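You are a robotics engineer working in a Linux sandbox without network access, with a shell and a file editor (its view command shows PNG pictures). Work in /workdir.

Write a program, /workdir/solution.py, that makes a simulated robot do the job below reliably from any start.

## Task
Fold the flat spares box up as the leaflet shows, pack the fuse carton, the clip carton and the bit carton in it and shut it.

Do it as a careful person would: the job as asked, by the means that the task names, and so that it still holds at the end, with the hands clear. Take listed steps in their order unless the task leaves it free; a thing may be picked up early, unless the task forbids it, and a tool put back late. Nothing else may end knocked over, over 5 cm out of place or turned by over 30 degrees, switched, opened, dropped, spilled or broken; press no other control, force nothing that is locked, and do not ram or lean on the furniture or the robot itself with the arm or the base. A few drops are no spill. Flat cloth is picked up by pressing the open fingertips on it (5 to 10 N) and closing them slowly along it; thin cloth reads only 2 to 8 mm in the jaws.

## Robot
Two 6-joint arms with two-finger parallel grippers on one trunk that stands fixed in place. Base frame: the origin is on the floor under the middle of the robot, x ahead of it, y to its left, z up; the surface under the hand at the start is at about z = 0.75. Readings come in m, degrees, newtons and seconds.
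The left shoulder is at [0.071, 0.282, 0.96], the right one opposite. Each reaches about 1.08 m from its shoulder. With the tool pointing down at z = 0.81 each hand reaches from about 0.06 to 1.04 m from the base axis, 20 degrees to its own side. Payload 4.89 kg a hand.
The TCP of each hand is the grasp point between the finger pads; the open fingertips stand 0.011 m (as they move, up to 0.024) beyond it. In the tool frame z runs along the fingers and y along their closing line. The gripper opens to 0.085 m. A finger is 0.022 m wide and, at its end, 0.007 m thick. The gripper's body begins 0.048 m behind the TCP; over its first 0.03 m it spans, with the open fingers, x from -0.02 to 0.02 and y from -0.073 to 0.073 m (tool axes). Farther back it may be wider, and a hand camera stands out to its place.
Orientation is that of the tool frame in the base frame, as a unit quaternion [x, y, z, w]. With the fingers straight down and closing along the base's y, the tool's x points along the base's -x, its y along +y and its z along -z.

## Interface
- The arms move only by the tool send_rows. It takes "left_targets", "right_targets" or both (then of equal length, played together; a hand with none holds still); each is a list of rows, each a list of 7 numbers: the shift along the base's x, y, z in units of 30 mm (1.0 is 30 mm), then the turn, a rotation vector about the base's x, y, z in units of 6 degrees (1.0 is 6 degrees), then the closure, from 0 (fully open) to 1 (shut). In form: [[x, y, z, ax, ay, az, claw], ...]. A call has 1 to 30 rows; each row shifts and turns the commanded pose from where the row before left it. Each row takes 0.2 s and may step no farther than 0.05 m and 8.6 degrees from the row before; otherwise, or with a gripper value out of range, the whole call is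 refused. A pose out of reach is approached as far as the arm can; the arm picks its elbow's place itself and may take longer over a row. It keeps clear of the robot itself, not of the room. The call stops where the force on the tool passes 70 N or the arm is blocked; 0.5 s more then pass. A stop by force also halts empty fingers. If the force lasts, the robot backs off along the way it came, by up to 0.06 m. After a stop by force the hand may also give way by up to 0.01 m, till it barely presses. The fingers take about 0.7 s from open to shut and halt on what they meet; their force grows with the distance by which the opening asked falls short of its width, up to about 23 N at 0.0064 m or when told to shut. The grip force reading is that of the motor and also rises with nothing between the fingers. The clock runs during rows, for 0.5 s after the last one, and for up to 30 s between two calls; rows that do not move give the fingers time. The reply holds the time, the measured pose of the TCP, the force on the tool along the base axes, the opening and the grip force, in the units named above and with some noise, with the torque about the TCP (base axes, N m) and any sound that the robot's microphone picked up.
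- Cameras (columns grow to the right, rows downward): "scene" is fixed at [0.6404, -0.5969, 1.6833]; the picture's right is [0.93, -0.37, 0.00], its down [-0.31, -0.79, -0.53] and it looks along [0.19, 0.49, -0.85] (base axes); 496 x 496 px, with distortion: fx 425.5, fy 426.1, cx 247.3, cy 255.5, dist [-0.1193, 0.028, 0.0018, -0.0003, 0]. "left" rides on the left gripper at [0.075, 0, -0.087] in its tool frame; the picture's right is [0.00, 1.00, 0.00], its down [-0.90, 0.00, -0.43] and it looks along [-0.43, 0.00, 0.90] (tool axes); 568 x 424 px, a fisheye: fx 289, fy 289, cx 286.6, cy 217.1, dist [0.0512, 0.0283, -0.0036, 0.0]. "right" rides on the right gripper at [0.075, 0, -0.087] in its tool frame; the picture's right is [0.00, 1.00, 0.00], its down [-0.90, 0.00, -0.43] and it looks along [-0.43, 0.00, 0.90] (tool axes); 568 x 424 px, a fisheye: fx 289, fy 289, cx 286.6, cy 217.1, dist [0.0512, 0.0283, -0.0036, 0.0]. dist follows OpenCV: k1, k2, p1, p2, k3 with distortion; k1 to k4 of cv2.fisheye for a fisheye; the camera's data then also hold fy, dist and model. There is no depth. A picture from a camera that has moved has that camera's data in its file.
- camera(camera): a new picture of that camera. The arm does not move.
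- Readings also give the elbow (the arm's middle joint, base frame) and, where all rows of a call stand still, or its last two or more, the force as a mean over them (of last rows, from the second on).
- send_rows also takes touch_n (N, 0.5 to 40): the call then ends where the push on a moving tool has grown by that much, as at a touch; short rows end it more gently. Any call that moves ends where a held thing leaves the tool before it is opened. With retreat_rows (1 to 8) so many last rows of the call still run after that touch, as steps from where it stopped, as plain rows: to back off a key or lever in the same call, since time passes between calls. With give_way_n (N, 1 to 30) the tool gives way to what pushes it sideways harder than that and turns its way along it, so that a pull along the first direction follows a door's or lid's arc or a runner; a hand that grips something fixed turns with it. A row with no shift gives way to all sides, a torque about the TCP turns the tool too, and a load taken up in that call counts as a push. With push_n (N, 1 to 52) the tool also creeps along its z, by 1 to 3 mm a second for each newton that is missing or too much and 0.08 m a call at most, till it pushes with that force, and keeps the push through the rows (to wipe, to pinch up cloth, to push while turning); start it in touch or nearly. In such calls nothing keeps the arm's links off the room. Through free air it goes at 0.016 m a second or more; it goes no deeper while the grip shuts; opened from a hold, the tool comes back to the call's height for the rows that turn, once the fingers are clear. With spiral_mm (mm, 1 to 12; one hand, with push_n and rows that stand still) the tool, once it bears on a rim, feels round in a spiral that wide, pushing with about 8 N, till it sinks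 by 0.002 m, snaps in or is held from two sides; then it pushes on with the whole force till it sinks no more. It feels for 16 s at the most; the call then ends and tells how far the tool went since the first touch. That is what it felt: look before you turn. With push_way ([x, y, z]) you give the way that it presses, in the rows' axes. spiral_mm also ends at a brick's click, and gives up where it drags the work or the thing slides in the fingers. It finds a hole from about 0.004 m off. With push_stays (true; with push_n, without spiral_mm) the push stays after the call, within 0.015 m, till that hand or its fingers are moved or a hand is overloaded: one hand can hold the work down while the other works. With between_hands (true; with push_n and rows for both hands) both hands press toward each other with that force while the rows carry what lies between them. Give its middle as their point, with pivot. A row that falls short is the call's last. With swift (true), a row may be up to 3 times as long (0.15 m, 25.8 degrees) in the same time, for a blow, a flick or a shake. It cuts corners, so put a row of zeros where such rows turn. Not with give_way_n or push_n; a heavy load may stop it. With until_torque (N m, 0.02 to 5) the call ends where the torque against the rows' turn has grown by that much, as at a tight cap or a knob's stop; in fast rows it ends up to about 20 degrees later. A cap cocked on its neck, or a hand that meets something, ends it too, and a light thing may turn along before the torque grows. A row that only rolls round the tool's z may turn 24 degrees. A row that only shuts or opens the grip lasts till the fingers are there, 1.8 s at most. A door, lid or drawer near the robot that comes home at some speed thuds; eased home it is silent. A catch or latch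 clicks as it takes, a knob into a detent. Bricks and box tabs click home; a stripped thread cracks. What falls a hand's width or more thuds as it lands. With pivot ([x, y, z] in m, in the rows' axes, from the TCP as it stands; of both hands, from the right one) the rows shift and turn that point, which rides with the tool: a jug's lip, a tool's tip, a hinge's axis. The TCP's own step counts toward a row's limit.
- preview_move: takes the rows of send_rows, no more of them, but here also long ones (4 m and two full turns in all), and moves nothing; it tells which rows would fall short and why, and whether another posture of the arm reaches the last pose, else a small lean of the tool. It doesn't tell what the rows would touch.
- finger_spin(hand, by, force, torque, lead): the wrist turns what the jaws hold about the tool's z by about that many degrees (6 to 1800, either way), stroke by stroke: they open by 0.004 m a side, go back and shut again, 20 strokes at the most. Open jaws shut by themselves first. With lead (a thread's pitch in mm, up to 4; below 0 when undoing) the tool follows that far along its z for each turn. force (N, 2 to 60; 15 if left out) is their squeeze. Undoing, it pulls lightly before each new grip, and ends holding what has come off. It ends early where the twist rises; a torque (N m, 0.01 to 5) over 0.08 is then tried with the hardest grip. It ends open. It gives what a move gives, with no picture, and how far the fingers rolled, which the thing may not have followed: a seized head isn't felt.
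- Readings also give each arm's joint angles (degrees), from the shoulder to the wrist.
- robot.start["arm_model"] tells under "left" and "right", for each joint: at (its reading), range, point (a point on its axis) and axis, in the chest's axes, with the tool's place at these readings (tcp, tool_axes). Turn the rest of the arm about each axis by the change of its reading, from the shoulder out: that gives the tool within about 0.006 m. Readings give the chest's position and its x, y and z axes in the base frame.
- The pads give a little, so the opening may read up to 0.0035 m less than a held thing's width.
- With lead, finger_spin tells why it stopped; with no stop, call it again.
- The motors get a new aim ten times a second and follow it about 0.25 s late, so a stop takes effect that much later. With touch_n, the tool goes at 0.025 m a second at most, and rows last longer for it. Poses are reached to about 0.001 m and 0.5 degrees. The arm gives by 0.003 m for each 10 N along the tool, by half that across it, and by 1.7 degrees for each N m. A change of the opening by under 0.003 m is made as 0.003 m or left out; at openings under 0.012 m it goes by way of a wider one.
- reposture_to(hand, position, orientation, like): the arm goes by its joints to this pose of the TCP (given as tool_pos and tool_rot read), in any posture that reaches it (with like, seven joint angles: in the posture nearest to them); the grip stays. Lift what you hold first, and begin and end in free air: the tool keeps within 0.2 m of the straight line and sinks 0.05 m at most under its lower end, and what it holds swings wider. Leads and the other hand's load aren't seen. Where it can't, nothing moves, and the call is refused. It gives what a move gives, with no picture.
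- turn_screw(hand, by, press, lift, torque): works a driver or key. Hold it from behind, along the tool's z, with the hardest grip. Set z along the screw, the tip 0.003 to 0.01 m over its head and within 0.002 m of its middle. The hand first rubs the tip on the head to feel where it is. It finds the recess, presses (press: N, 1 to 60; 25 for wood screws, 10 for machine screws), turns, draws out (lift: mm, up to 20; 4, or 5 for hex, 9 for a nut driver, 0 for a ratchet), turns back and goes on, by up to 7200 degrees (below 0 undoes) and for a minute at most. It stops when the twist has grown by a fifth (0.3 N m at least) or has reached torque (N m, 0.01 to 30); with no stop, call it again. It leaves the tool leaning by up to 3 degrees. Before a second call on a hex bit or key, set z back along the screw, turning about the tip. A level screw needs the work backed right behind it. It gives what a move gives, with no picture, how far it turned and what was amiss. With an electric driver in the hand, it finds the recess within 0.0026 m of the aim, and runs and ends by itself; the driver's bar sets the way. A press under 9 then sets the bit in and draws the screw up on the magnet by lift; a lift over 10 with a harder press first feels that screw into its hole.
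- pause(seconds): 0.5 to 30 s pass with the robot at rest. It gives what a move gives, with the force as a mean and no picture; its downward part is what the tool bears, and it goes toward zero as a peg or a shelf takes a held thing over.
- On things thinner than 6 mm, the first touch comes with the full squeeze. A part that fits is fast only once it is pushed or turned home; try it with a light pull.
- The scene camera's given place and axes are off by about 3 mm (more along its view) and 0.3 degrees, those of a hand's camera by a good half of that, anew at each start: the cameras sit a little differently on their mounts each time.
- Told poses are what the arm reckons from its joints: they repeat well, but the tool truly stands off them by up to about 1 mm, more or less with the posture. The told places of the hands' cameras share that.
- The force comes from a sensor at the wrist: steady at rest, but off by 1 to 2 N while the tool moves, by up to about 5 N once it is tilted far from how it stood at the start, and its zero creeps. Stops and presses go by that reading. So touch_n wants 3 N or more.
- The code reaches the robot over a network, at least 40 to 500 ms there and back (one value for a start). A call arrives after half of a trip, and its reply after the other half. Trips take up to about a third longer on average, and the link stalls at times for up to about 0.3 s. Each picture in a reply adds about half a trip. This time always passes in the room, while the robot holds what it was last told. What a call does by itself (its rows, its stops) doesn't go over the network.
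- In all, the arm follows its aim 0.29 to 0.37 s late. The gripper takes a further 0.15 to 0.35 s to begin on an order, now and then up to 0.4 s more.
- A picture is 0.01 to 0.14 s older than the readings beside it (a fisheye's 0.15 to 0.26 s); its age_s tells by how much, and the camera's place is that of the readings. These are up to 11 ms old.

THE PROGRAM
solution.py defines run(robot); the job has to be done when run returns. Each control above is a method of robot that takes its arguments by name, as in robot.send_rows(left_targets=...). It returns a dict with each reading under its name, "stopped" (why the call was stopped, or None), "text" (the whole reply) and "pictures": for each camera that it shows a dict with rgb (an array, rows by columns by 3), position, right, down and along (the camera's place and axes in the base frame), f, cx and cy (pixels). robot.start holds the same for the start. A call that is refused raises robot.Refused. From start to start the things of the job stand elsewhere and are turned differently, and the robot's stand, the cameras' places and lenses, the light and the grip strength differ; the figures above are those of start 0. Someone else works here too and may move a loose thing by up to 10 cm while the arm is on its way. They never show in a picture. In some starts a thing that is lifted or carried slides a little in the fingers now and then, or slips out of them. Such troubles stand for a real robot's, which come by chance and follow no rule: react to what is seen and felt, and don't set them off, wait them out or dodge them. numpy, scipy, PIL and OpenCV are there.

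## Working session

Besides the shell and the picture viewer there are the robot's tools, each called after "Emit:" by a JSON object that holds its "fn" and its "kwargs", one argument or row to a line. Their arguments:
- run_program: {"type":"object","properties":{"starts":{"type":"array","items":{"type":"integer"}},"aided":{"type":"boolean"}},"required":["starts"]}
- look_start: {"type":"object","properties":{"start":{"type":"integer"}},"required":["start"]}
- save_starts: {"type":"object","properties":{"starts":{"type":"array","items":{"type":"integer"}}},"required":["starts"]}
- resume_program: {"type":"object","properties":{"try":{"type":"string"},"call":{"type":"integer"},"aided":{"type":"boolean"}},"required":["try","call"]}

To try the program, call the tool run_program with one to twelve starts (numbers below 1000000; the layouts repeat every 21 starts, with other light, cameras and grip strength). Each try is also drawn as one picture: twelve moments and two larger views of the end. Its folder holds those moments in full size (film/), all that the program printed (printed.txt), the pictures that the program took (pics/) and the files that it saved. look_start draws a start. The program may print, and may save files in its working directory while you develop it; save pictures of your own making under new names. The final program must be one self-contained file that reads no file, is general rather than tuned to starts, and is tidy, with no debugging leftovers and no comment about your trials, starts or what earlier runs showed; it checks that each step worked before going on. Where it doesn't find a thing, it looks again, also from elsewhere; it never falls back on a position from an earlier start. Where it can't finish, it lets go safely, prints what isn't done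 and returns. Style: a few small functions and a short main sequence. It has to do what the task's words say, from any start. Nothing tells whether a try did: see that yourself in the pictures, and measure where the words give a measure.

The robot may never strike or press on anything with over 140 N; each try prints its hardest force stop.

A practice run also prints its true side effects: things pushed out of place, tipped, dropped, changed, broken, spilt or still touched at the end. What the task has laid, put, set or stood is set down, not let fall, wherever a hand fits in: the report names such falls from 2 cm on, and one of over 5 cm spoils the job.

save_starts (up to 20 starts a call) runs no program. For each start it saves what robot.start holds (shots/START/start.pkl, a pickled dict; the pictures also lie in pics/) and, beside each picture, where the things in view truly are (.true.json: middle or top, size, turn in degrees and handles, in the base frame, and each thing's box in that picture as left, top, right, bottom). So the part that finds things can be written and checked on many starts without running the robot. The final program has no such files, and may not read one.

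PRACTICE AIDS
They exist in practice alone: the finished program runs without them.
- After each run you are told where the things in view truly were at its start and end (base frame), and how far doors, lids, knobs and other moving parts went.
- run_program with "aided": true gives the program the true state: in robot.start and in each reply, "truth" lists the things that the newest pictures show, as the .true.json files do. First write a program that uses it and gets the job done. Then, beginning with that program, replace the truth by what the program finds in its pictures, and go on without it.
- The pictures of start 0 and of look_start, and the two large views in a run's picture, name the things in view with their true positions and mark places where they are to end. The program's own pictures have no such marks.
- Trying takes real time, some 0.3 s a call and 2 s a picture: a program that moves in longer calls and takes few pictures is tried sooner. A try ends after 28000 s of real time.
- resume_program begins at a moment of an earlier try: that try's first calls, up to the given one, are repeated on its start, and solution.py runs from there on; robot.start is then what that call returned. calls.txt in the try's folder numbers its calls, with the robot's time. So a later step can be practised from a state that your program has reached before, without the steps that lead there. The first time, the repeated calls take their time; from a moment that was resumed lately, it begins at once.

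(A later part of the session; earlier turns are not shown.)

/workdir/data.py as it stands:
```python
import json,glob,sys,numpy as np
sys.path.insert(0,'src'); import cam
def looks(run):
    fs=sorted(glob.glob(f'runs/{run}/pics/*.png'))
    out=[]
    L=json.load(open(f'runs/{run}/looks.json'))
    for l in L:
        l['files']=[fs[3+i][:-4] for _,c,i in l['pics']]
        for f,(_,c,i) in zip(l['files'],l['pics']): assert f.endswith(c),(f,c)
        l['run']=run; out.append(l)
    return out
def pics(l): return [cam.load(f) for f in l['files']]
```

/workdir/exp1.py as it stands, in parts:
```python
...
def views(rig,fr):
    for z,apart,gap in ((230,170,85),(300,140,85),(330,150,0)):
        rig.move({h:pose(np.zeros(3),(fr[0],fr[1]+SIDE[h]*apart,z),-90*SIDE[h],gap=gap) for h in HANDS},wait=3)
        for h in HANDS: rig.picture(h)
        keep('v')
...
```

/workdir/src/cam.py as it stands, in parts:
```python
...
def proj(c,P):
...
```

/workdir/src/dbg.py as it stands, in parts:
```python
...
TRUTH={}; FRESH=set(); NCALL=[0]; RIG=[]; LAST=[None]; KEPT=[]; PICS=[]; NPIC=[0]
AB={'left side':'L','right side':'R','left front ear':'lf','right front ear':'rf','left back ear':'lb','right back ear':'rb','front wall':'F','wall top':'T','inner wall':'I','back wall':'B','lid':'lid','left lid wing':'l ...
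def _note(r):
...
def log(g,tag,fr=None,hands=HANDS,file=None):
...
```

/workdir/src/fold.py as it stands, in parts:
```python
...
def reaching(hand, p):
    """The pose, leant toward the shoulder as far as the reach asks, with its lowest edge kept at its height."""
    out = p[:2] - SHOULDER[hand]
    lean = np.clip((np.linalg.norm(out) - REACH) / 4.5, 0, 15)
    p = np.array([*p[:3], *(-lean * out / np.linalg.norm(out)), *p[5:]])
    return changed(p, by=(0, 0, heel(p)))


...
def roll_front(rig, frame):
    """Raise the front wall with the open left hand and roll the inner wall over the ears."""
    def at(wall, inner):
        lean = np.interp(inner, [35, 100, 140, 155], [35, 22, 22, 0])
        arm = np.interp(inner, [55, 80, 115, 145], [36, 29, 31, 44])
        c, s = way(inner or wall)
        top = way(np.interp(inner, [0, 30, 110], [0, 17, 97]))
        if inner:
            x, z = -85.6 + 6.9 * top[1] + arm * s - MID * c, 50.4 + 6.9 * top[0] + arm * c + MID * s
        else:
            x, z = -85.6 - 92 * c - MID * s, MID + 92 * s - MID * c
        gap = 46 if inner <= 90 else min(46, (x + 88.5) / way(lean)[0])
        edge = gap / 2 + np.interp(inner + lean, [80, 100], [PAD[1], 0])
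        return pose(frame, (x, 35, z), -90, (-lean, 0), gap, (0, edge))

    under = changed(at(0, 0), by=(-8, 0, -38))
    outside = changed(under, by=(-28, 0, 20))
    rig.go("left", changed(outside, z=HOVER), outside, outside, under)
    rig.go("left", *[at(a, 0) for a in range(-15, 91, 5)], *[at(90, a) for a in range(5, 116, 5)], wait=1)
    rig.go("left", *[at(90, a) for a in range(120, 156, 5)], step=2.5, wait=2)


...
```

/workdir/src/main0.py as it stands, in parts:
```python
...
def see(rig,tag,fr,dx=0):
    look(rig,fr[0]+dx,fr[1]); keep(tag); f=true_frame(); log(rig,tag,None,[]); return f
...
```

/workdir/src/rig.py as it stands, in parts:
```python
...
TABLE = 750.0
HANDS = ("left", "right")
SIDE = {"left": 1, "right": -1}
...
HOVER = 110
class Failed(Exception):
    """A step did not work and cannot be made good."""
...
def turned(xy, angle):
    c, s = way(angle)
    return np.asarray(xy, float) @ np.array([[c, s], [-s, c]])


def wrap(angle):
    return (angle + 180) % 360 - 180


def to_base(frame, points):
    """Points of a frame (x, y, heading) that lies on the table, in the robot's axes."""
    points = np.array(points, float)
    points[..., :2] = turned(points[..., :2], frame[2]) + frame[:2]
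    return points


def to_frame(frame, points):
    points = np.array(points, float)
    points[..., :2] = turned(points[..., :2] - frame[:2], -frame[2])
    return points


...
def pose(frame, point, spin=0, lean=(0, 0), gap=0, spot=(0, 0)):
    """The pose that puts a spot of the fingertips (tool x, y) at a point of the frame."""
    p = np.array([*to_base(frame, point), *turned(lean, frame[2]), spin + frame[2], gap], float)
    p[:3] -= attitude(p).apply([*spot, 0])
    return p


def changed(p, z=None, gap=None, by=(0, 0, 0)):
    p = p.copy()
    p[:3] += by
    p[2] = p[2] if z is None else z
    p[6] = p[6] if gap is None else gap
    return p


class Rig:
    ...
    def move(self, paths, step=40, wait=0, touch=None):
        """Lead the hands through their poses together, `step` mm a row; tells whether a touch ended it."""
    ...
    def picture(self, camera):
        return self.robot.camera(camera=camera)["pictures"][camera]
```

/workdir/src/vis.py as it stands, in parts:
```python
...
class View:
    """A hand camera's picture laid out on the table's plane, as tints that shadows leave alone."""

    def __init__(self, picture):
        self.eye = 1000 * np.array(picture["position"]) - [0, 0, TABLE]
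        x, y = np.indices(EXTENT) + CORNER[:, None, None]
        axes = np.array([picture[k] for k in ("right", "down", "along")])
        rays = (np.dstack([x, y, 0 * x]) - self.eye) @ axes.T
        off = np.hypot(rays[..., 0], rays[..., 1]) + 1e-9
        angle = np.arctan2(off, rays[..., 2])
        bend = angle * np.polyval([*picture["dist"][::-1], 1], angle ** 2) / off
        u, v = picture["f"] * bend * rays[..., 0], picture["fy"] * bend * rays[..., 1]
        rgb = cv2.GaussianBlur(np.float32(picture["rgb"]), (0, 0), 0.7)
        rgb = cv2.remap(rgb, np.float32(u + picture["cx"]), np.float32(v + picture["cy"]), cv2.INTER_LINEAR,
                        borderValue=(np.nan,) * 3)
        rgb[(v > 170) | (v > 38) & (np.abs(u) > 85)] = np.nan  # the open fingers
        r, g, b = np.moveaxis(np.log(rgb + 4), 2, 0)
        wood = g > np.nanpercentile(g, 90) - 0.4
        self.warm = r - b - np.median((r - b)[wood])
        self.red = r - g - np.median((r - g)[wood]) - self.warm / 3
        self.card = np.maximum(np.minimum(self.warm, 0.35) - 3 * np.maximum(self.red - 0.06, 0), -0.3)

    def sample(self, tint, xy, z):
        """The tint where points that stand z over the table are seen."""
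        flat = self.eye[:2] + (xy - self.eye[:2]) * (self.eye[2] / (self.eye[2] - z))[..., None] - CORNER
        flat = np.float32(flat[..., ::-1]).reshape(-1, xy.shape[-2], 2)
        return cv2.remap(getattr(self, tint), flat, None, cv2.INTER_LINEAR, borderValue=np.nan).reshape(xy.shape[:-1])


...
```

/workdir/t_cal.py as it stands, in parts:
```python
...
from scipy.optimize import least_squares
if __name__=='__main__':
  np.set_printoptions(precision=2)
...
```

```bash
cd /workdir && mkdir -p old && cp src/see.py src/fold.py src/rig.py src/dbg.py src/main0.py src/vis.py old/ && cat > src/see.py <<'E'


# ---------------------------------------------------------------- the things, in their own frames
def outline(half, top, spacing=10):
    """Rows of x, y, outward normal and height along an outline, given for y > 0, and along its mirror image."""
    rows = []
    for a, b in zip(np.array(half, float), np.array(half[1:], float)):
        length = np.linalg.norm(b - a)
        n = round(length / spacing)
        rows += [(*(a + (b - a) * (i + 0.5) / n), *turned((b - a) / length, 90), top) for i in range(n)]
    return np.vstack([rows, np.array(rows) * [1, -1, 1, -1, 1]])


def block(length, width, top, spacing=10):
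    return outline(np.array([(-1, 0), (-1, 1), (1, 1), (1, 0)]) * (length / 2, width / 2), top, spacing)


# The box's frame lies in the middle of its bottom. Its x points to the lid till the tray stands, then away from it.
MID = 1.4  # half the card's thickness
BLANK = outline([(-190, 0), (-190, 31), (-192.3, 33), (-192.3, 64), (-190, 66), (-190, 81.5), (-143.5, 84.5),
                 (-144, 124), (-123, 134), (-83, 135), (83, 135.5), (120, 133.8), (139.5, 124.5), (140, 90),
                 (151, 100.5), (164, 110.3), (178, 118.6), (189, 123.3), (277, 123.5), (292, 84), (300, 77.7),
                 (339.5, 65.8), (339.5, 0)], 2 * MID)
SPINE = BLANK[(BLANK[:, 0] < -160) | (BLANK[:, 0] > 185)]  # what stays flat while the sides and ears are folded
MIDDLE = np.array([75.0, 0])
TRAY = outline([(-83, 88), (88, 88), (88, 0)], 51, 6)
SHUT = block(176, 176, 52)
BOARD = 9
CARTONS = {"clip": (75, 46, 21), "fuse": (60, 44, 20), "bit": (70, 40, 19)}
SLOTS = {"clip": (-42, 0), "fuse": (20, -38), "bit": (20, 36)}


# ---------------------------------------------------------------- seeing
CORNER, EXTENT = np.array([200, -650]), (900, 1200)  # the part of the table's plane that is mapped, 1 mm a pixel


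class View:
    """A hand camera's picture laid out on the table's plane, as tints that shadows leave alone."""

    def __init__(self, picture):
        self.eye = 1000 * np.array(picture["position"]) - [0, 0, TABLE]
        x, y = np.indices(EXTENT) + CORNER[:, None, None]
        rays = (np.dstack([x, y, 0 * x]) - self.eye) @ np.array([picture[k] for k in ("right", "down", "along")]).T
        off = np.hypot(rays[..., 0], rays[..., 1]) + 1e-9
        angle = np.arctan2(off, rays[..., 2])
        bend = angle * np.polyval([*picture["dist"][::-1], 1], angle ** 2) / off
        u, v = picture["f"] * bend * rays[..., 0], picture["fy"] * bend * rays[..., 1]
        rgb = cv2.GaussianBlur(np.float32(picture["rgb"]), (0, 0), 0.7)
        rgb = cv2.remap(rgb, np.float32(u + picture["cx"]), np.float32(v + picture["cy"]), cv2.INTER_LINEAR,
                        borderValue=(np.nan,) * 3)
        rgb[(v > 170) | (v > 38) & (np.abs(u) > 85)] = np.nan  # the open fingers
        r, g, b = np.moveaxis(np.log(rgb + 4), 2, 0)
        wood = (g > np.nanpercentile(g, 75) - 0.4) & (np.hypot(u, v) < 220)
        self.warm = r - b - np.median((r - b)[wood])
        self.red = r - g - np.median((r - g)[wood]) - self.warm / 3
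        self.card = np.maximum(np.minimum(self.warm, 0.35) - 3 * np.maximum(self.red - 0.06, 0), -0.3)
        self.painted = np.minimum(3 * np.abs(self.red) - np.minimum(self.warm, 0.3), 0.6)

    def sample(self, tint, xy, z):
        """The tint where points that stand z over the table are seen."""
        flat = self.eye[:2] + (xy - self.eye[:2]) * (self.eye[2] / (self.eye[2] - z))[..., None] - CORNER
        return cv2.remap(getattr(self, tint), np.float32(flat[..., ::-1]), None, cv2.INTER_LINEAR, borderValue=np.nan)


def contrast(view, tint, shape, frames, depth, foot=0):
    """For each frame, by how much the tint drops across each point of the silhouette of a shape that stands there."""
    heading = np.exp(1j * np.radians(frames[:, 2:]))
    xy, out = ((shape[:, i] + 1j * shape[:, i + 1]) * heading for i in (0, 2))
    xy, out = np.dstack([xy.real, xy.imag]) + frames[:, None, :2], np.dstack([out.real, out.imag])
    z = foot + shape[:, 4] * (np.sum((view.eye[:2] - xy) * out, axis=2) < 0)
    return view.sample(tint, xy - depth * out, z) - view.sample(tint, xy + depth * out, z)


def shown(view, tint, shape, frame, foot=0):
    """The share of a shape's outline that shows in the frame, of what the view takes in."""
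    drops = contrast(view, tint, shape, frame[None], 3, foot)
    return np.sum(drops > 0.04) / max(np.sum(np.isfinite(drops)), len(shape) / 2)


def match(views, tint, shape, guess, reach, turn, foot=0):
    """The frame within reach and turn of the guess in which the shape's outline fits best, from coarse to fine."""
    def score(frames):
        drops = np.hstack([contrast(v, tint, centred, frames, max(step[0], 1.2), foot) for v in views])
        return np.nansum(drops / np.sqrt(np.abs(drops) + 0.03), axis=1)

    middle = shape[:, :2].mean(0)
    centred = shape - [*middle, 0, 0, 0]
    size = np.linalg.norm(centred[:, :2], axis=1).max()
    step = np.array([1, 1, np.degrees(1 / size)]) * min(size / 15, reach / 3)
    best, counts = np.array([[*to_base(guess, middle), guess[2]]]), np.ceil((reach, reach, turn) / step)
    while step[0] > 0.1:
        grid = np.stack(np.meshgrid(*[np.arange(-n, n + 1) for n in counts]), -1).reshape(-1, 3) * step
        frames = np.unique((best[:, None] + grid).reshape(-1, 3).round(3), axis=0)
        scores = np.hstack([score(frames[i:i + 4000]) for i in range(0, len(frames), 4000)])
        best = frames[np.argsort(-scores)[:12 if step[0] > 2 else 1]]
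        step, counts = step / 2, (2, 2, 2)
    return np.array([*to_base(best[0], -middle), best[0, 2]])


def look(rig, x, y, height=270, apart=140):
    """Raise both open hands on either side of a spot and see through their cameras."""
    x, y = np.clip((x, y), (450, -260), (760, 260))
    poses = {h: pose(np.zeros(3), (x, y + SIDE[h] * apart, height), -90 * SIDE[h], gap=85) for h in HANDS}
    rig.move({h: [changed(rig.aim[h], z=max(rig.aim[h][2], HOVER)), reaching(h, p)] for h, p in poses.items()}, wait=3)
    return [View(rig.picture(h)) for h in HANDS]


def surveys(rig):
    """Views of the whole workplace from high up, from one spot after another."""
    for x, y in ((720, 10), (640, 140), (760, -120)):
        yield look(rig, x, y, 410, 200)


def table_edge(views):
    """The x at which the red floor gives way to the table."""
    votes = sum(np.sum((v.red[:-8] > 0.17) & (np.abs(v.red[8:]) < 0.08) & (v.warm[8:] < 0.08), axis=1) for v in views)
    return CORNER[0] + 4 + np.argmax(np.convolve(votes, np.ones(9), "same"))


def spot_carton(views, name, edge):
    """The frame of the carton, found by its colour on the table, or None."""
    found = []
    for view in views:
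        colour = {"fuse": (view.red > 0.25) & (view.warm > 0.2), "clip": view.red < -0.25,
                  "bit": (view.warm < -0.8) & (view.red > -0.25)}[name]
        colour[:edge + 15 - CORNER[0]] = colour[:, :-300 - CORNER[1]] = colour[:, 490 - CORNER[1]:] = False
        density = cv2.GaussianBlur(np.float32(colour), (0, 0), 22)
        spot = np.unravel_index(np.argmax(density), EXTENT) + CORNER
        spot = spot + (view.eye[:2] - spot) * 20 / view.eye[2]
        if density.max() > 0.1:
            found.append(fit_carton(view, name, np.array([*spot, -100]), 20, 90))
    share, frame = max(found, key=lambda f: f[0], default=(0, None))
    return frame if share > 0.55 else None


def fit_carton(view, name, guess, reach, turn):
    """The share of the carton's outline that shows and its frame, on the board or on the table."""
    shape = block(*CARTONS[name], 5)
    frame = match([view], "painted", shape, guess, reach, turn, BOARD / 2)
    return shown(view, "painted", shape, frame, BOARD / 2), frame


class Box:
    """Where the box lies, and the outline by which it is known at this stage."""

    def __init__(self):
        self.frame, self.shape, self.focus = None, BLANK, MIDDLE
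        self.edge, self.views, self.fits = None, {}, {}

    def fit(self, views, reach, turn):
        rough = match(views, "card", self.shape, self.frame, reach, turn)
        self.views = dict(zip(HANDS, views))
        self.fits = {h: match([v], "card", self.shape, rough, 9, 1.5) for h, v in self.views.items()}
        return rough

    def shows(self, hand, shape):
        return shown(self.views[hand], "card", shape, self.fits[hand])

    def locate(self, rig):
        """Find the box from above it, where the errors of the two cameras offset each other."""
        others = surveys(rig)
        for _ in range(4):
            spot = to_base(self.frame, self.focus)
            self.fit(look(rig, *spot), 110, 35)
            if min(self.shows(h, self.shape) for h in HANDS) > 0.5:
                self.frame = np.mean(list(self.fits.values()), axis=0)
                if np.linalg.norm(to_base(self.frame, self.focus) - spot) < 50:
                    return
            elif views := next(others, None):
                self.frame = self.fit(views, 250, 180)
        raise Failed("the box is not to be seen")
E
cat > t_see.py <<'E'
from data import *
import time
exec(open('src/rig.py').read()+open('src/see.py').read())
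np.set_printoptions(precision=1,suppress=True,linewidth=200)
def tframe(l):
    T=l['truth']; b=T['box']; f=np.array([b['centre'][0]*1000,b['centre'][1]*1000,wrap(b['yaw']+90)])
    P=[((0,0),b['centre'])]+[(p,T[n]['pivot']) for n,p in (('left side',(0,86.5)),('right side',(0,-86.5)),('front wall',(-86.6,0)),('back wall',(86.6,0))) if n in l['fresh']]
    if len(P)>2:
        A=np.array([p for p,_ in P],float); B=np.array([q[:2] for _,q in P])*1000
        a=(A-A.mean(0))@[1,1j]; bb=(B-B.mean(0))@[1,1j]; h=np.degrees(np.angle((bb*a.conj()).sum()))
        h=f[2]+np.clip(wrap(h-f[2]),-.5,.5); f=np.array([*(B.mean(0)-turned(A.mean(0),h)),h])
    return f
def tcarton(l,n):
    t=l['truth'][n+' carton']; return np.array([t['centre'][0]*1000,t['centre'][1]*1000,t['yaw']])
def err(f,t,m=360): return np.array([*to_frame(t,f[:2]),(f[2]-t[2]+m/2)%m-m/2])
EDGE=[500,560,500,550,555,600,605,605,500,600,505,650,550,550,510,655,500,500,605,600]
RUNS=[d[5:] for d in sorted(glob.glob('runs/03[389]_*'))]
if __name__=='__main__':
  for r in ['033_start3','033_start5','033_start14']+RUNS[8:]:
    L=looks(r); o=r[4:]+':'; e0=EDGE[int(r.split('t')[-1])%21]
    for l in L:
        t=tframe(l); V=[View(p) for p in pics(l)]; tag=l['tag']
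        if tag=='survey':
            o+=f' edge{table_edge(V)-e0:+d}'
            for n in CARTONS:
                c=spot_carton(V,n,e0); o+=f" {n}{None if c is None else err(c,tcarton(l,n),180).round().astype(int)}"
        elif tag in CARTONS:
            q,c=fit_carton(V[0],tag,tcarton(l,tag)+[6,-5,7],15,20); o+=f' |{tag}{err(c,tcarton(l,tag),180)}{q:.2f}'
        elif tag in('side','ears','tray','turned','wings','pulled','shut') and r[:3]!='033':
            b=Box(); b.shape=SPINE if tag in('side','ears') else SHUT if tag=='shut' else TRAY
            if b.shape is not SPINE: t=t+[0,0,180]
            b.frame=t+[30,-20,8]; b.fit(V,110,35); o+=f' |{tag[:2]}{err(np.mean(list(b.fits.values()),0),t)}'+'%.1f,%.1f'%tuple(b.shows(h,b.shape) for h in HANDS)
    print(o.replace('  ',' ').replace('0.','.'))
E
python3 t_see.py
```

```text
start3: edge+2 clip[ 4 1 -1] fuse[ 2 -3 0] bit[ 3 -2 0]
start5: edge+4 clip[ 1 -5 0] fuse[ 3 -3 1] bitNone
start14: edge-4 clip[-1 0 -1] fuse[-1 0 -1] bitNone
start0: edge+7 clip[ 3 -3 0] fuse[ 4 -3 0] bit[ 4 -4 0] |si[ 1.3 -1.4 -.2].6,.8 |ea[ 1.2 -1.2 -.2].6,.7 |tr[1.3 1.6 .1].6,.6 |tu[-6.4 -1.1 .1].6,.6 |wi[-9.9 -1.4 -.2].6,.6 |pu[-5.1 -1.5 .8].6,.7 |clip[ 2.7 -3.1 .6]1.00 |fuse[ 3.2 -2.7 .3]1.00 |bit[ 2.9 -3.5 .1]1.00
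start11: edge+2 clip[-2 -2 0] fuseNone bit[-2 -1 0] |si[-.6 .3 -. ].7,.7 |ea[-.3 .4 -.1].7,.7 |tr[ 1.8 -1. -.2].6,.6 |tu[-8.3 .1 -.1].7,.8 |wi[-8.5 .3 .5].7,.8 |pu[-8.5 .4 . ].6,.7 |clip[ .7 -1.7 .1]1.00 |fuse[ .6 -1.5 .3]1.00 |bit[ .4 -1.1 .1]1.00
start15: edge-2 clip[-3 2 0] fuse[0 1 0] bit[-2 2 0] |si[-1.7 -.8 -.1].7,.6 |ea[-2. -.1 .1].8,.5 |tr[ 2.9 -.1 .1].6,.6 |tu[-7.7 .1 .2].8,.8 |wi[-8.3 .2 .4].9,.8 |pu[-7.7 -.2 .2].6,.7 |clip[-2.2 2.1 .3]1.00 |fuse[-1.4 1.9 .3]1.00 |bit[-1.7 .8 -.2]1.00
start19: edge+3 clip[-1 2 0] fuse[-1 1 0] bit[-1 3 0] |si[-2.9 -1. -.3].7,.7 |ea[-2.7 -.9 -.1].8,.6
start6: edge+0 clip[-1 8 0] fuseNone bit[0 7 1] |si[-1.6 3.5 -.2].8,.7 |ea[-1.4 4.1 -.1].8,.7 |tr[ 2.9 -3.4 -.1].6,.7 |tu[-7.1 3.5 -.5].6,.7 |wi[-7.2 3.2 -.2].6,.7 |pu[-8.1 3.6 -.5].7,.7 |clip[-1.  3.7 -.4]1.00 |fuse[-.8 1.9 .1]1.00 |bit[-.1 1.5 .1]1.00
start9: edge+2 clip[-2 3 0] fuse[ 0 -1 0] bit[-23 -17 31] |si[-3.6 -.6 -.1].8,.8 |ea[-3.5 -.2 -.1].8,.6 |tr[ 4.5 .2 -.1].7,.6 |tu[ .4 -.8 . ].7,.6 |wi[-3.4 -.5 .2].7,.6 |pu[-8.9 -.9 .3].6,.7 |clip[-1.4 3.3 .3].94 |fuse[-2.5 1.4 .1]1.00 |bit[-2.8 3.1 .3]1.00
start11: edge+1 clip[-2 -2 0] fuseNone bit[-2 -1 0] |si[-.6 .2 -.1].7,.7 |ea[-.4 .2 -.1].8,.7 |tr[ 2.1 -.9 -.4].6,.7 |tu[-7.5 .5 .3].7,.8 |wi[-8.3 .5 .5].7,.8 |pu[-8.4 .1 .3].6,.6 |clip[ .9 -1.8 .1]1.00 |fuse[ .6 -1.4 .1]1.00 |bit[ .6 -1.2 -.2]1.00 |sh[-2.7 .1 -.1].6,.7
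start19: edge+3 clip[-1 1 1] fuse[-1 1 0] bitNone |si[-3.2 -.8 -.3].8,.6 |ea[-3. -1.1 -.4].8,.6 |tr[4.2 1.4 . ].6,.6 |tu[-4. -1.1 .2].7,.6 |wi[-3.9 -1. -.1].7,.6 |pu[-8.2 -2.3 .6].6,.7 |clip[ .1 1.4 -.2].92 |fuse[1. 1.1 .1]1.00 |bit[1.5 1.7 .1]1.00 |sh[-101.3  -1.8  -.1].5,.5
start4: edge+3 clip[0 1 0] fuse[-2 -1 0] bit[-2 1 0] |si[ 3.  .1 -.1].8,.7 |ea[ 2.8 -.6 -.1].7,.7 |tr[-1.3 .6 .1].6,.7 |tu[-4. -.2 -.4].7,.6 |wi[-8.7 -.4 -.4].7,.6 |pu[-6.6 -.8 .3].6,.7 |clip[-2.4 1.1 .1]1.00 |fuse[-3.1 .9 -.4]1.00 |bit[-2.3 1.  .1]1.00 |sh[-8.3 -.5 .5].5,.5
start8: edge+5 clip[ 1 -1 -1] fuse[2 1 0] bitNone |si[-.3 -2.6 . ].7,.8 |ea[-.3 -2.8 .2].8,.7 |tr[ 1.5 2.2 -.2].6,.6 |tu[-9.1 -2.4 . ].6,.7 |wi[-9.2 -2.2 .3].7,.7 |pu[-7.8 -2.4 .6].6,.6 |clip[ 3.5 .9 -.2]1.00 |fuse[3.3 1.3 .1]1.00 |bit[ 3.1 .6 -.4]1.00 |sh[-.3 -2.4 1.2].7,.7
```

```bash
cd /workdir && cat > v1.py <<'E'
from t_see import *
from PIL import Image
sys.path.insert(0,'src'); from rect import plane_view
g=lambda v:np.repeat(np.clip(np.nan_to_num(v)*255,0,255).astype(np.uint8)[...,None],3,2)
def crop(v,p,c,R,k):
    i,j=(np.array(c[:2])-CORNER).astype(int); s=np.s_[i-R:i+R,j-R:j+R]
    x,y=np.indices((2*R,2*R))+np.array([i-R,j-R])[:,None,None]+CORNER[:,None,None]
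    px=cam.proj(p,np.dstack([x,y,0*x+750])/1000).astype(np.float32); rgb=cv2.remap(p['rgb'],px,None,cv2.INTER_CUBIC)
    return [cv2.resize(a,None,fx=k,fy=k) for a in (rgb,g(v.warm[s]/1+.4),g(v.red[s]/1+.5),g(v.painted[s]+.3))]
rows=[]
top=[];bot=[]
for r,n in (('033_start5','bit'),('038_start11','fuse'),('038_start9','bit'),('039_start8','bit')):
    l=looks(r)[0]; p=pics(l)[0]; v=View(p); top.append(np.hstack(crop(v,p,tcarton(l,n),60,1.5)))
top=np.vstack([np.hstack(top[:2]),np.hstack(top[2:])])
for r,tag in (('039_start8','pulled'),('039_start11','turned'),('038_start6','tray')):
    l=[l for l in looks(r) if l['tag']==tag][0]; p=pics(l)[0]; v=View(p); c=crop(v,p,tframe(l),120,2); bot.append(np.vstack(c[:2]))
Image.fromarray(np.vstack([top,np.hstack(bot)])).save('v/m2.png')
E
python3 v1.py
```

```text
(no output)
```

View /workdir/v/m2.png

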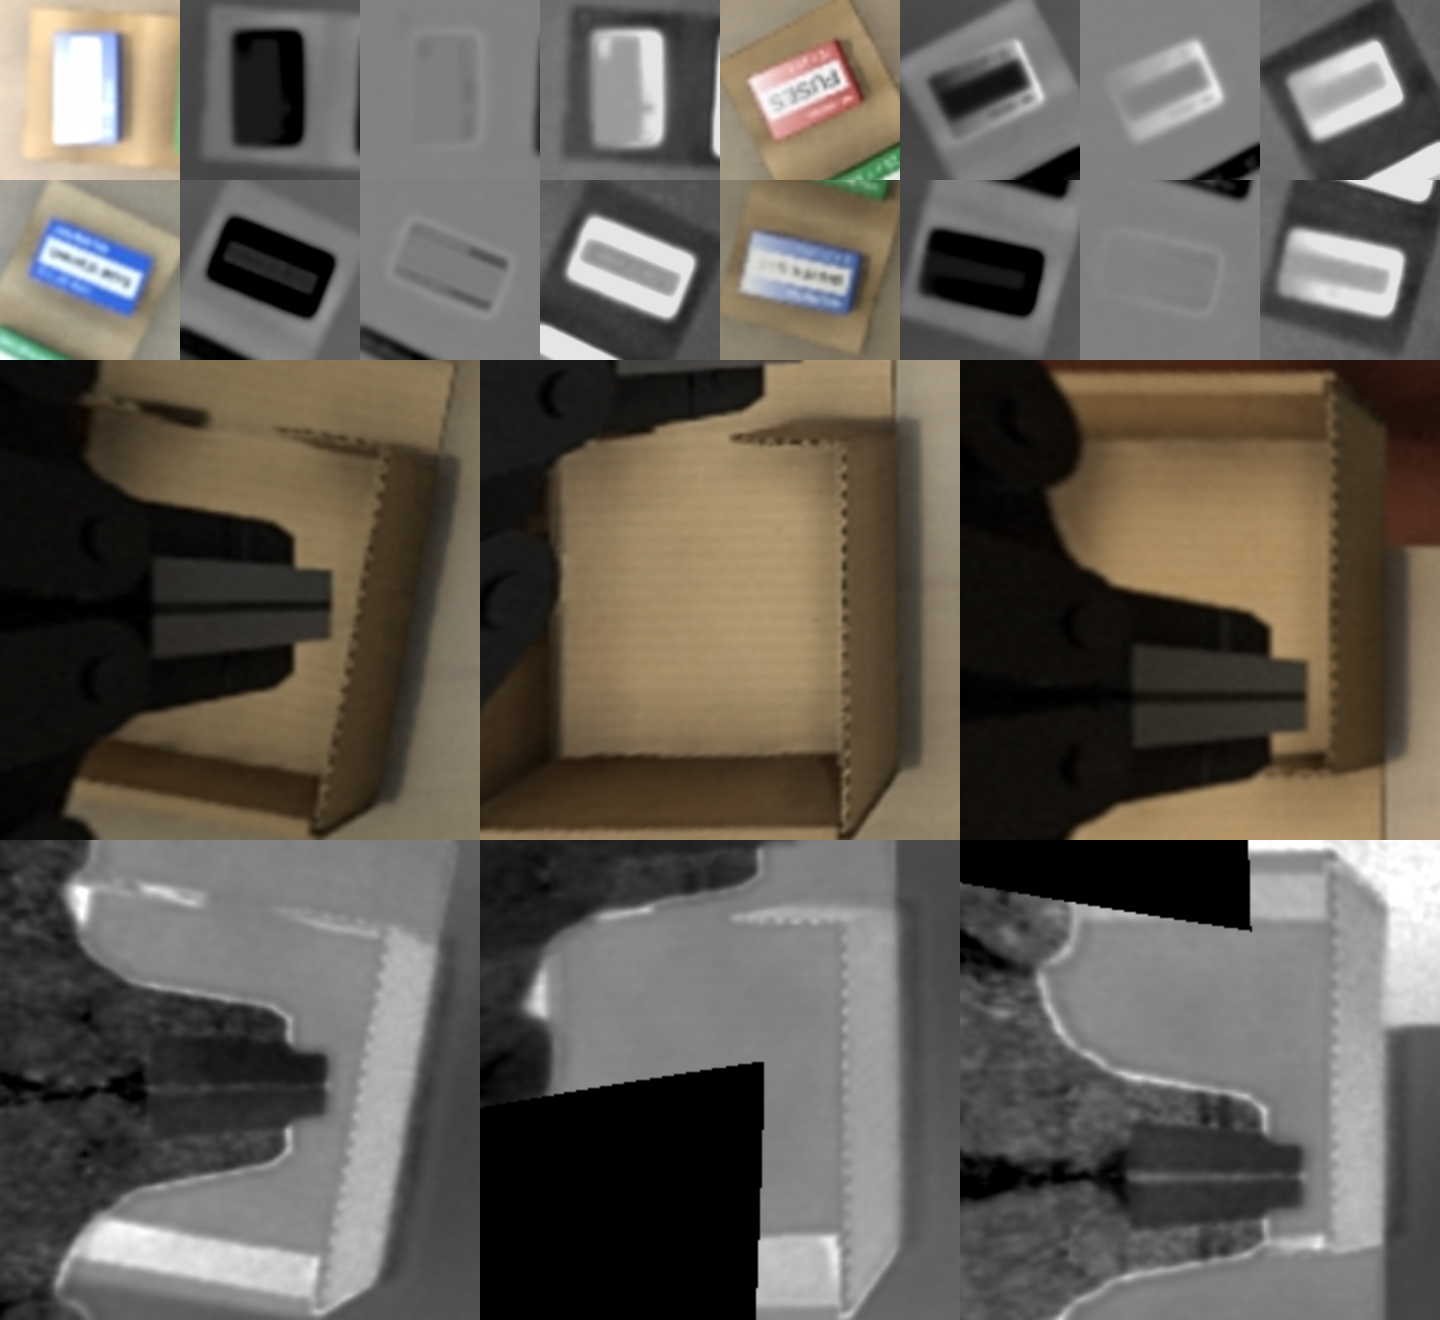

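```bash
cd /workdir && python3 - <<'E'
s=open('src/see.py').read()
s=s.replace('''TRAY = outline([(-83, 88), (88, 88), (88, 0)], 51, 6)
''','''TRAY = np.vstack([outline([(-83, 88), (88.7, 88), (88.7, 0)], 51, 6), outline([(81, 75), (81, 0)], 51, 6)])
''')
s=s.replace('''        colour = {"fuse": (view.red > 0.25) & (view.warm > 0.2), "clip": view.red < -0.25,
                  "bit": (view.warm < -0.8) & (view.red > -0.25)}[name]
''','''        red, warm = view.red, view.warm
        colour = {"fuse": (red > 0.15) & (warm > -0.15), "clip": red < np.minimum(0.3 * warm, -0.15),
                  "bit": (warm < -0.65) & (red > 0.3 * warm)}[name]
''').replace('share > 0.55','share > 0.8').replace('-100]), 20, 90)','-100]), 25, 90)')
open('src/see.py','w').write(s)
E
python3 t_see.py | sed 's/|si.*|tr/|tr/; s/|clip.*bit[^|]*//'
```

```text
start3: edge+2 clipNone fuse[ 2 -3 0] bit[-1 -2 0]
start5: edge+4 clipNone fuse[ 3 -3 1] bitNone
start14: edge-4 clip[-1 0 -1] fuse[-1 0 -1] bitNone
start0: edge+7 clip[ 3 -3 0] fuse[ 4 -3 0] bit[ 4 -4 0] |tr[-1.  1.4 -.3].6,.6 |tu[-2.7 -1.  .4].6,.6 |wi[-3.1 -1.4 .1].6,.7 |pu[-1.9 -1.2 1. ].6,.7 
start11: edge+2 clip[-1 -2 0] fuse[-2 -3 0] bit[-2 -1 0] |tr[ .5 -.8 .1].6,.6 |tu[-.5 .3 .3].7,.7 |wi[-5.  .5 .4].7,.7 |pu[-1.2 .3 .7].6,.7 
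start15: edge-2 clip[2 2 0] fuse[0 1 0] bit[-2 2 0] |tr[2.5 .1 .5].6,.6 |tu[-.9 .  .2].7,.7 |wi[-5.  .2 .4].8,.7 |pu[-.8 .  .2].7,.7 
start19: edge+3 clip[-1 2 -1] fuse[-1 1 0] bit[-1 3 0] |si[-2.9 -1. -.3].7,.7 |ea[-2.7 -.9 -.1].8,.6
start6: edge+0 clipNone fuse[-1 3 0] bitNone |tr[ 1.7 -3.6 -.3].6,.7 |tu[.9 3.4 .2].7,.8 |wi[ .6 3.3 -.2].7,.7 |pu[-.9 3.3 .1].6,.8 
start9: edge+2 clipNone fuse[ 0 -1 0] bitNone |tr[3.2 .2 .1].7,.6 |tu[-1.9 -.7 -.1].7,.7 |wi[-1.4 -.5 . ].8,.7 |pu[-1.8 -.8 .2].7,.7 
start11: edge+1 clip[-1 -2 0] fuse[-2 -3 0] bit[-2 -1 0] |tr[ 1. -.7 -.6].6,.6 |tu[-5.3 .5 .2].7,.7 |wi[-.9 .4 -.1].7,.7 |pu[-1.2 .3 .1].6,.7 |sh[-2.7 .1 -.1].6,.7
start19: edge+3 clip[-1 1 1] fuse[-1 1 0] bit[0 3 0] |tr[2.2 1.3 .1].6,.6 |tu[-1.3 -1.1 . ].7,.7 |wi[-.9 -1.2 .1].7,.7 |pu[-1.2 -1.8 .1].6,.7 |sh[-101.3  -1.8  -.1].5,.5
start4: edge+3 clip[0 1 0] fuse[-2 -1 0] bit[-1 1 0] |tr[-2.3 .6 .4].7,.7 |tu[-1. -.  .1].7,.7 |wi[-.5 -.6 -. ].7,.7 |pu[ .7 -.5 .3].7,.7 |sh[-8.3 -.5 .5].5,.5
start8: edge+5 clip[ 1 -1 -1] fuse[2 1 0] bit[ 1 1 -1] |tr[ 1.2 2.2 -. ].6,.6 |tu[-2.2 -2.7 .1].6,.7 |wi[-1.9 -1.9 .3].7,.7 |pu[-1.2 -2.5 -. ].6,.7 |sh[-.3 -2.4 1.2].7,.7
```

```bash
cd /workdir && sed -i 's/outline(\[(81, 75), (81, 0)\], 51, 6)/outline([(80.5, 80), (80.5, 0)], 51, 4)/' src/see.py && cat > v1.py <<'E'
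from t_see import *
_f=fit_carton
def fit_carton(v,n,g,*a):
    q,f=_f(v,n,g,*a); t=tcarton(l,n); print('  ',n,'guess',g[:2]-t[:2],'%.2f'%q,err(f,t,180), 'true share %.2f'%shown(v,'painted',block(*CARTONS[n],5),t,9)); return q,f
for r in ['033_start3','033_start5','033_start14','038_start6','038_start9']:
    l=looks(r)[0]; V=[View(p) for p in pics(l)]; print(r)
    for n in ('clip','bit'): spot_carton(V,n,EDGE[int(r.split('t')[-1])])
E
python3 v1.py
```

```text
033_start3
033_start5
033_start14
038_start6
038_start9
```

```bash
cd /workdir && sed -i 's/^for r in/import t_see; t_see.fit_carton=fit_carton\nfor r in/' v1.py && python3 v1.py
```

```text
033_start3
   clip guess [-0.8  0.8] 0.54 [-1.3 -4.1 -0.3] true share 0.98
   clip guess [-5.7 46.1] 0.72 [-17.2  -4.4  21.4] true share 0.32
   bit guess [-2.9  1.8] 0.89 [-1.  -2.  -0.3] true share 0.95
033_start5
   clip guess [-3.2  2.5] 0.64 [ 0.7 -5.   0.2] true share 0.56
033_start14
   clip guess [-0.7 13.5] 1.00 [-0.7  0.3 -1. ] true share 1.00
038_start6
   clip guess [0.6 8.1] 0.70 [-0.9  7.9  0. ] true share 0.70
   bit guess [-0.4  5.9] 0.73 [0.1 7.4 0.8] true share 0.68
038_start9
   clip guess [-1.5  6.4] 0.76 [-2.3  3.   0.2] true share 1.00
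   bit guess [-1.6  2.1] 0.64 [ 2.1  3.9 -0.4] true share 1.00
   bit guess [10.  -9.1] 0.75 [-22.5 -17.4  30.6] true share 0.55
```

```bash
cd /workdir && cat > v1.py <<'E'
import t_see
from t_see import *
D=[]
for r in RUNS:
    for l in looks(r):
        if l['tag']=='survey' and r[:3]!='039' or l['tag'] in CARTONS and r[:3]=='038': D.append((l,View(pics(l)[0])))
for cap in (.6,1.2,2,5):
    S={'survey':[],'close':[]}
    for l,v in D:
        v.painted=np.minimum(3*np.abs(v.red)-np.minimum(v.warm,.3),cap)
        for n in (CARTONS if l['tag']=='survey' else [l['tag']]):
            t=tcarton(l,n); q,f=fit_carton(v,n,t+[4,3,5],15,20); S['survey' if l['tag']=='survey' else 'close'].append([q,*abs(err(f,t,180))])
    for k,s in S.items(): s=np.array(s); print(cap,k,'share',np.sort(s[:,0])[:6].round(2).tolist(),'rms',np.sqrt((s[:,1:]**2).mean(0)),'max',s[:,1:].max(0))
E
python3 v1.py
```

```text
0.6 survey share [0.54, 0.56, 0.61, 0.62, 0.7, 0.7] rms [2.2 3.3 0.5] max [4.8 7.8 1.4]
0.6 close share [0.94, 1.0, 1.0, 1.0, 1.0, 1.0] rms [1.9 2.3 0.2] max [3.2 3.4 0.5]
1.2 survey share [0.93, 1.0, 1.0, 1.0, 1.0, 1.0] rms [2.  2.9 0.5] max [4.8 5.9 1.4]
1.2 close share [1.0, 1.0, 1.0, 1.0, 1.0, 1.0] rms [2.1 2.1 0.2] max [3.5 3.7 0.5]
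2 survey share [0.93, 1.0, 1.0, 1.0, 1.0, 1.0] rms [2.1 3.  0.7] max [5.  6.7 2.4]
2 close share [1.0, 1.0, 1.0, 1.0, 1.0, 1.0] rms [2.3 2.1 0.2] max [3.5 3.6 0.5]
5 survey share [0.93, 1.0, 1.0, 1.0, 1.0, 1.0] rms [2.1 3.  0.7] max [5.  6.7 2.4]
5 close share [1.0, 1.0, 1.0, 1.0, 1.0, 1.0] rms [2.3 2.  0.3] max [3.5 3.6 0.5]
```

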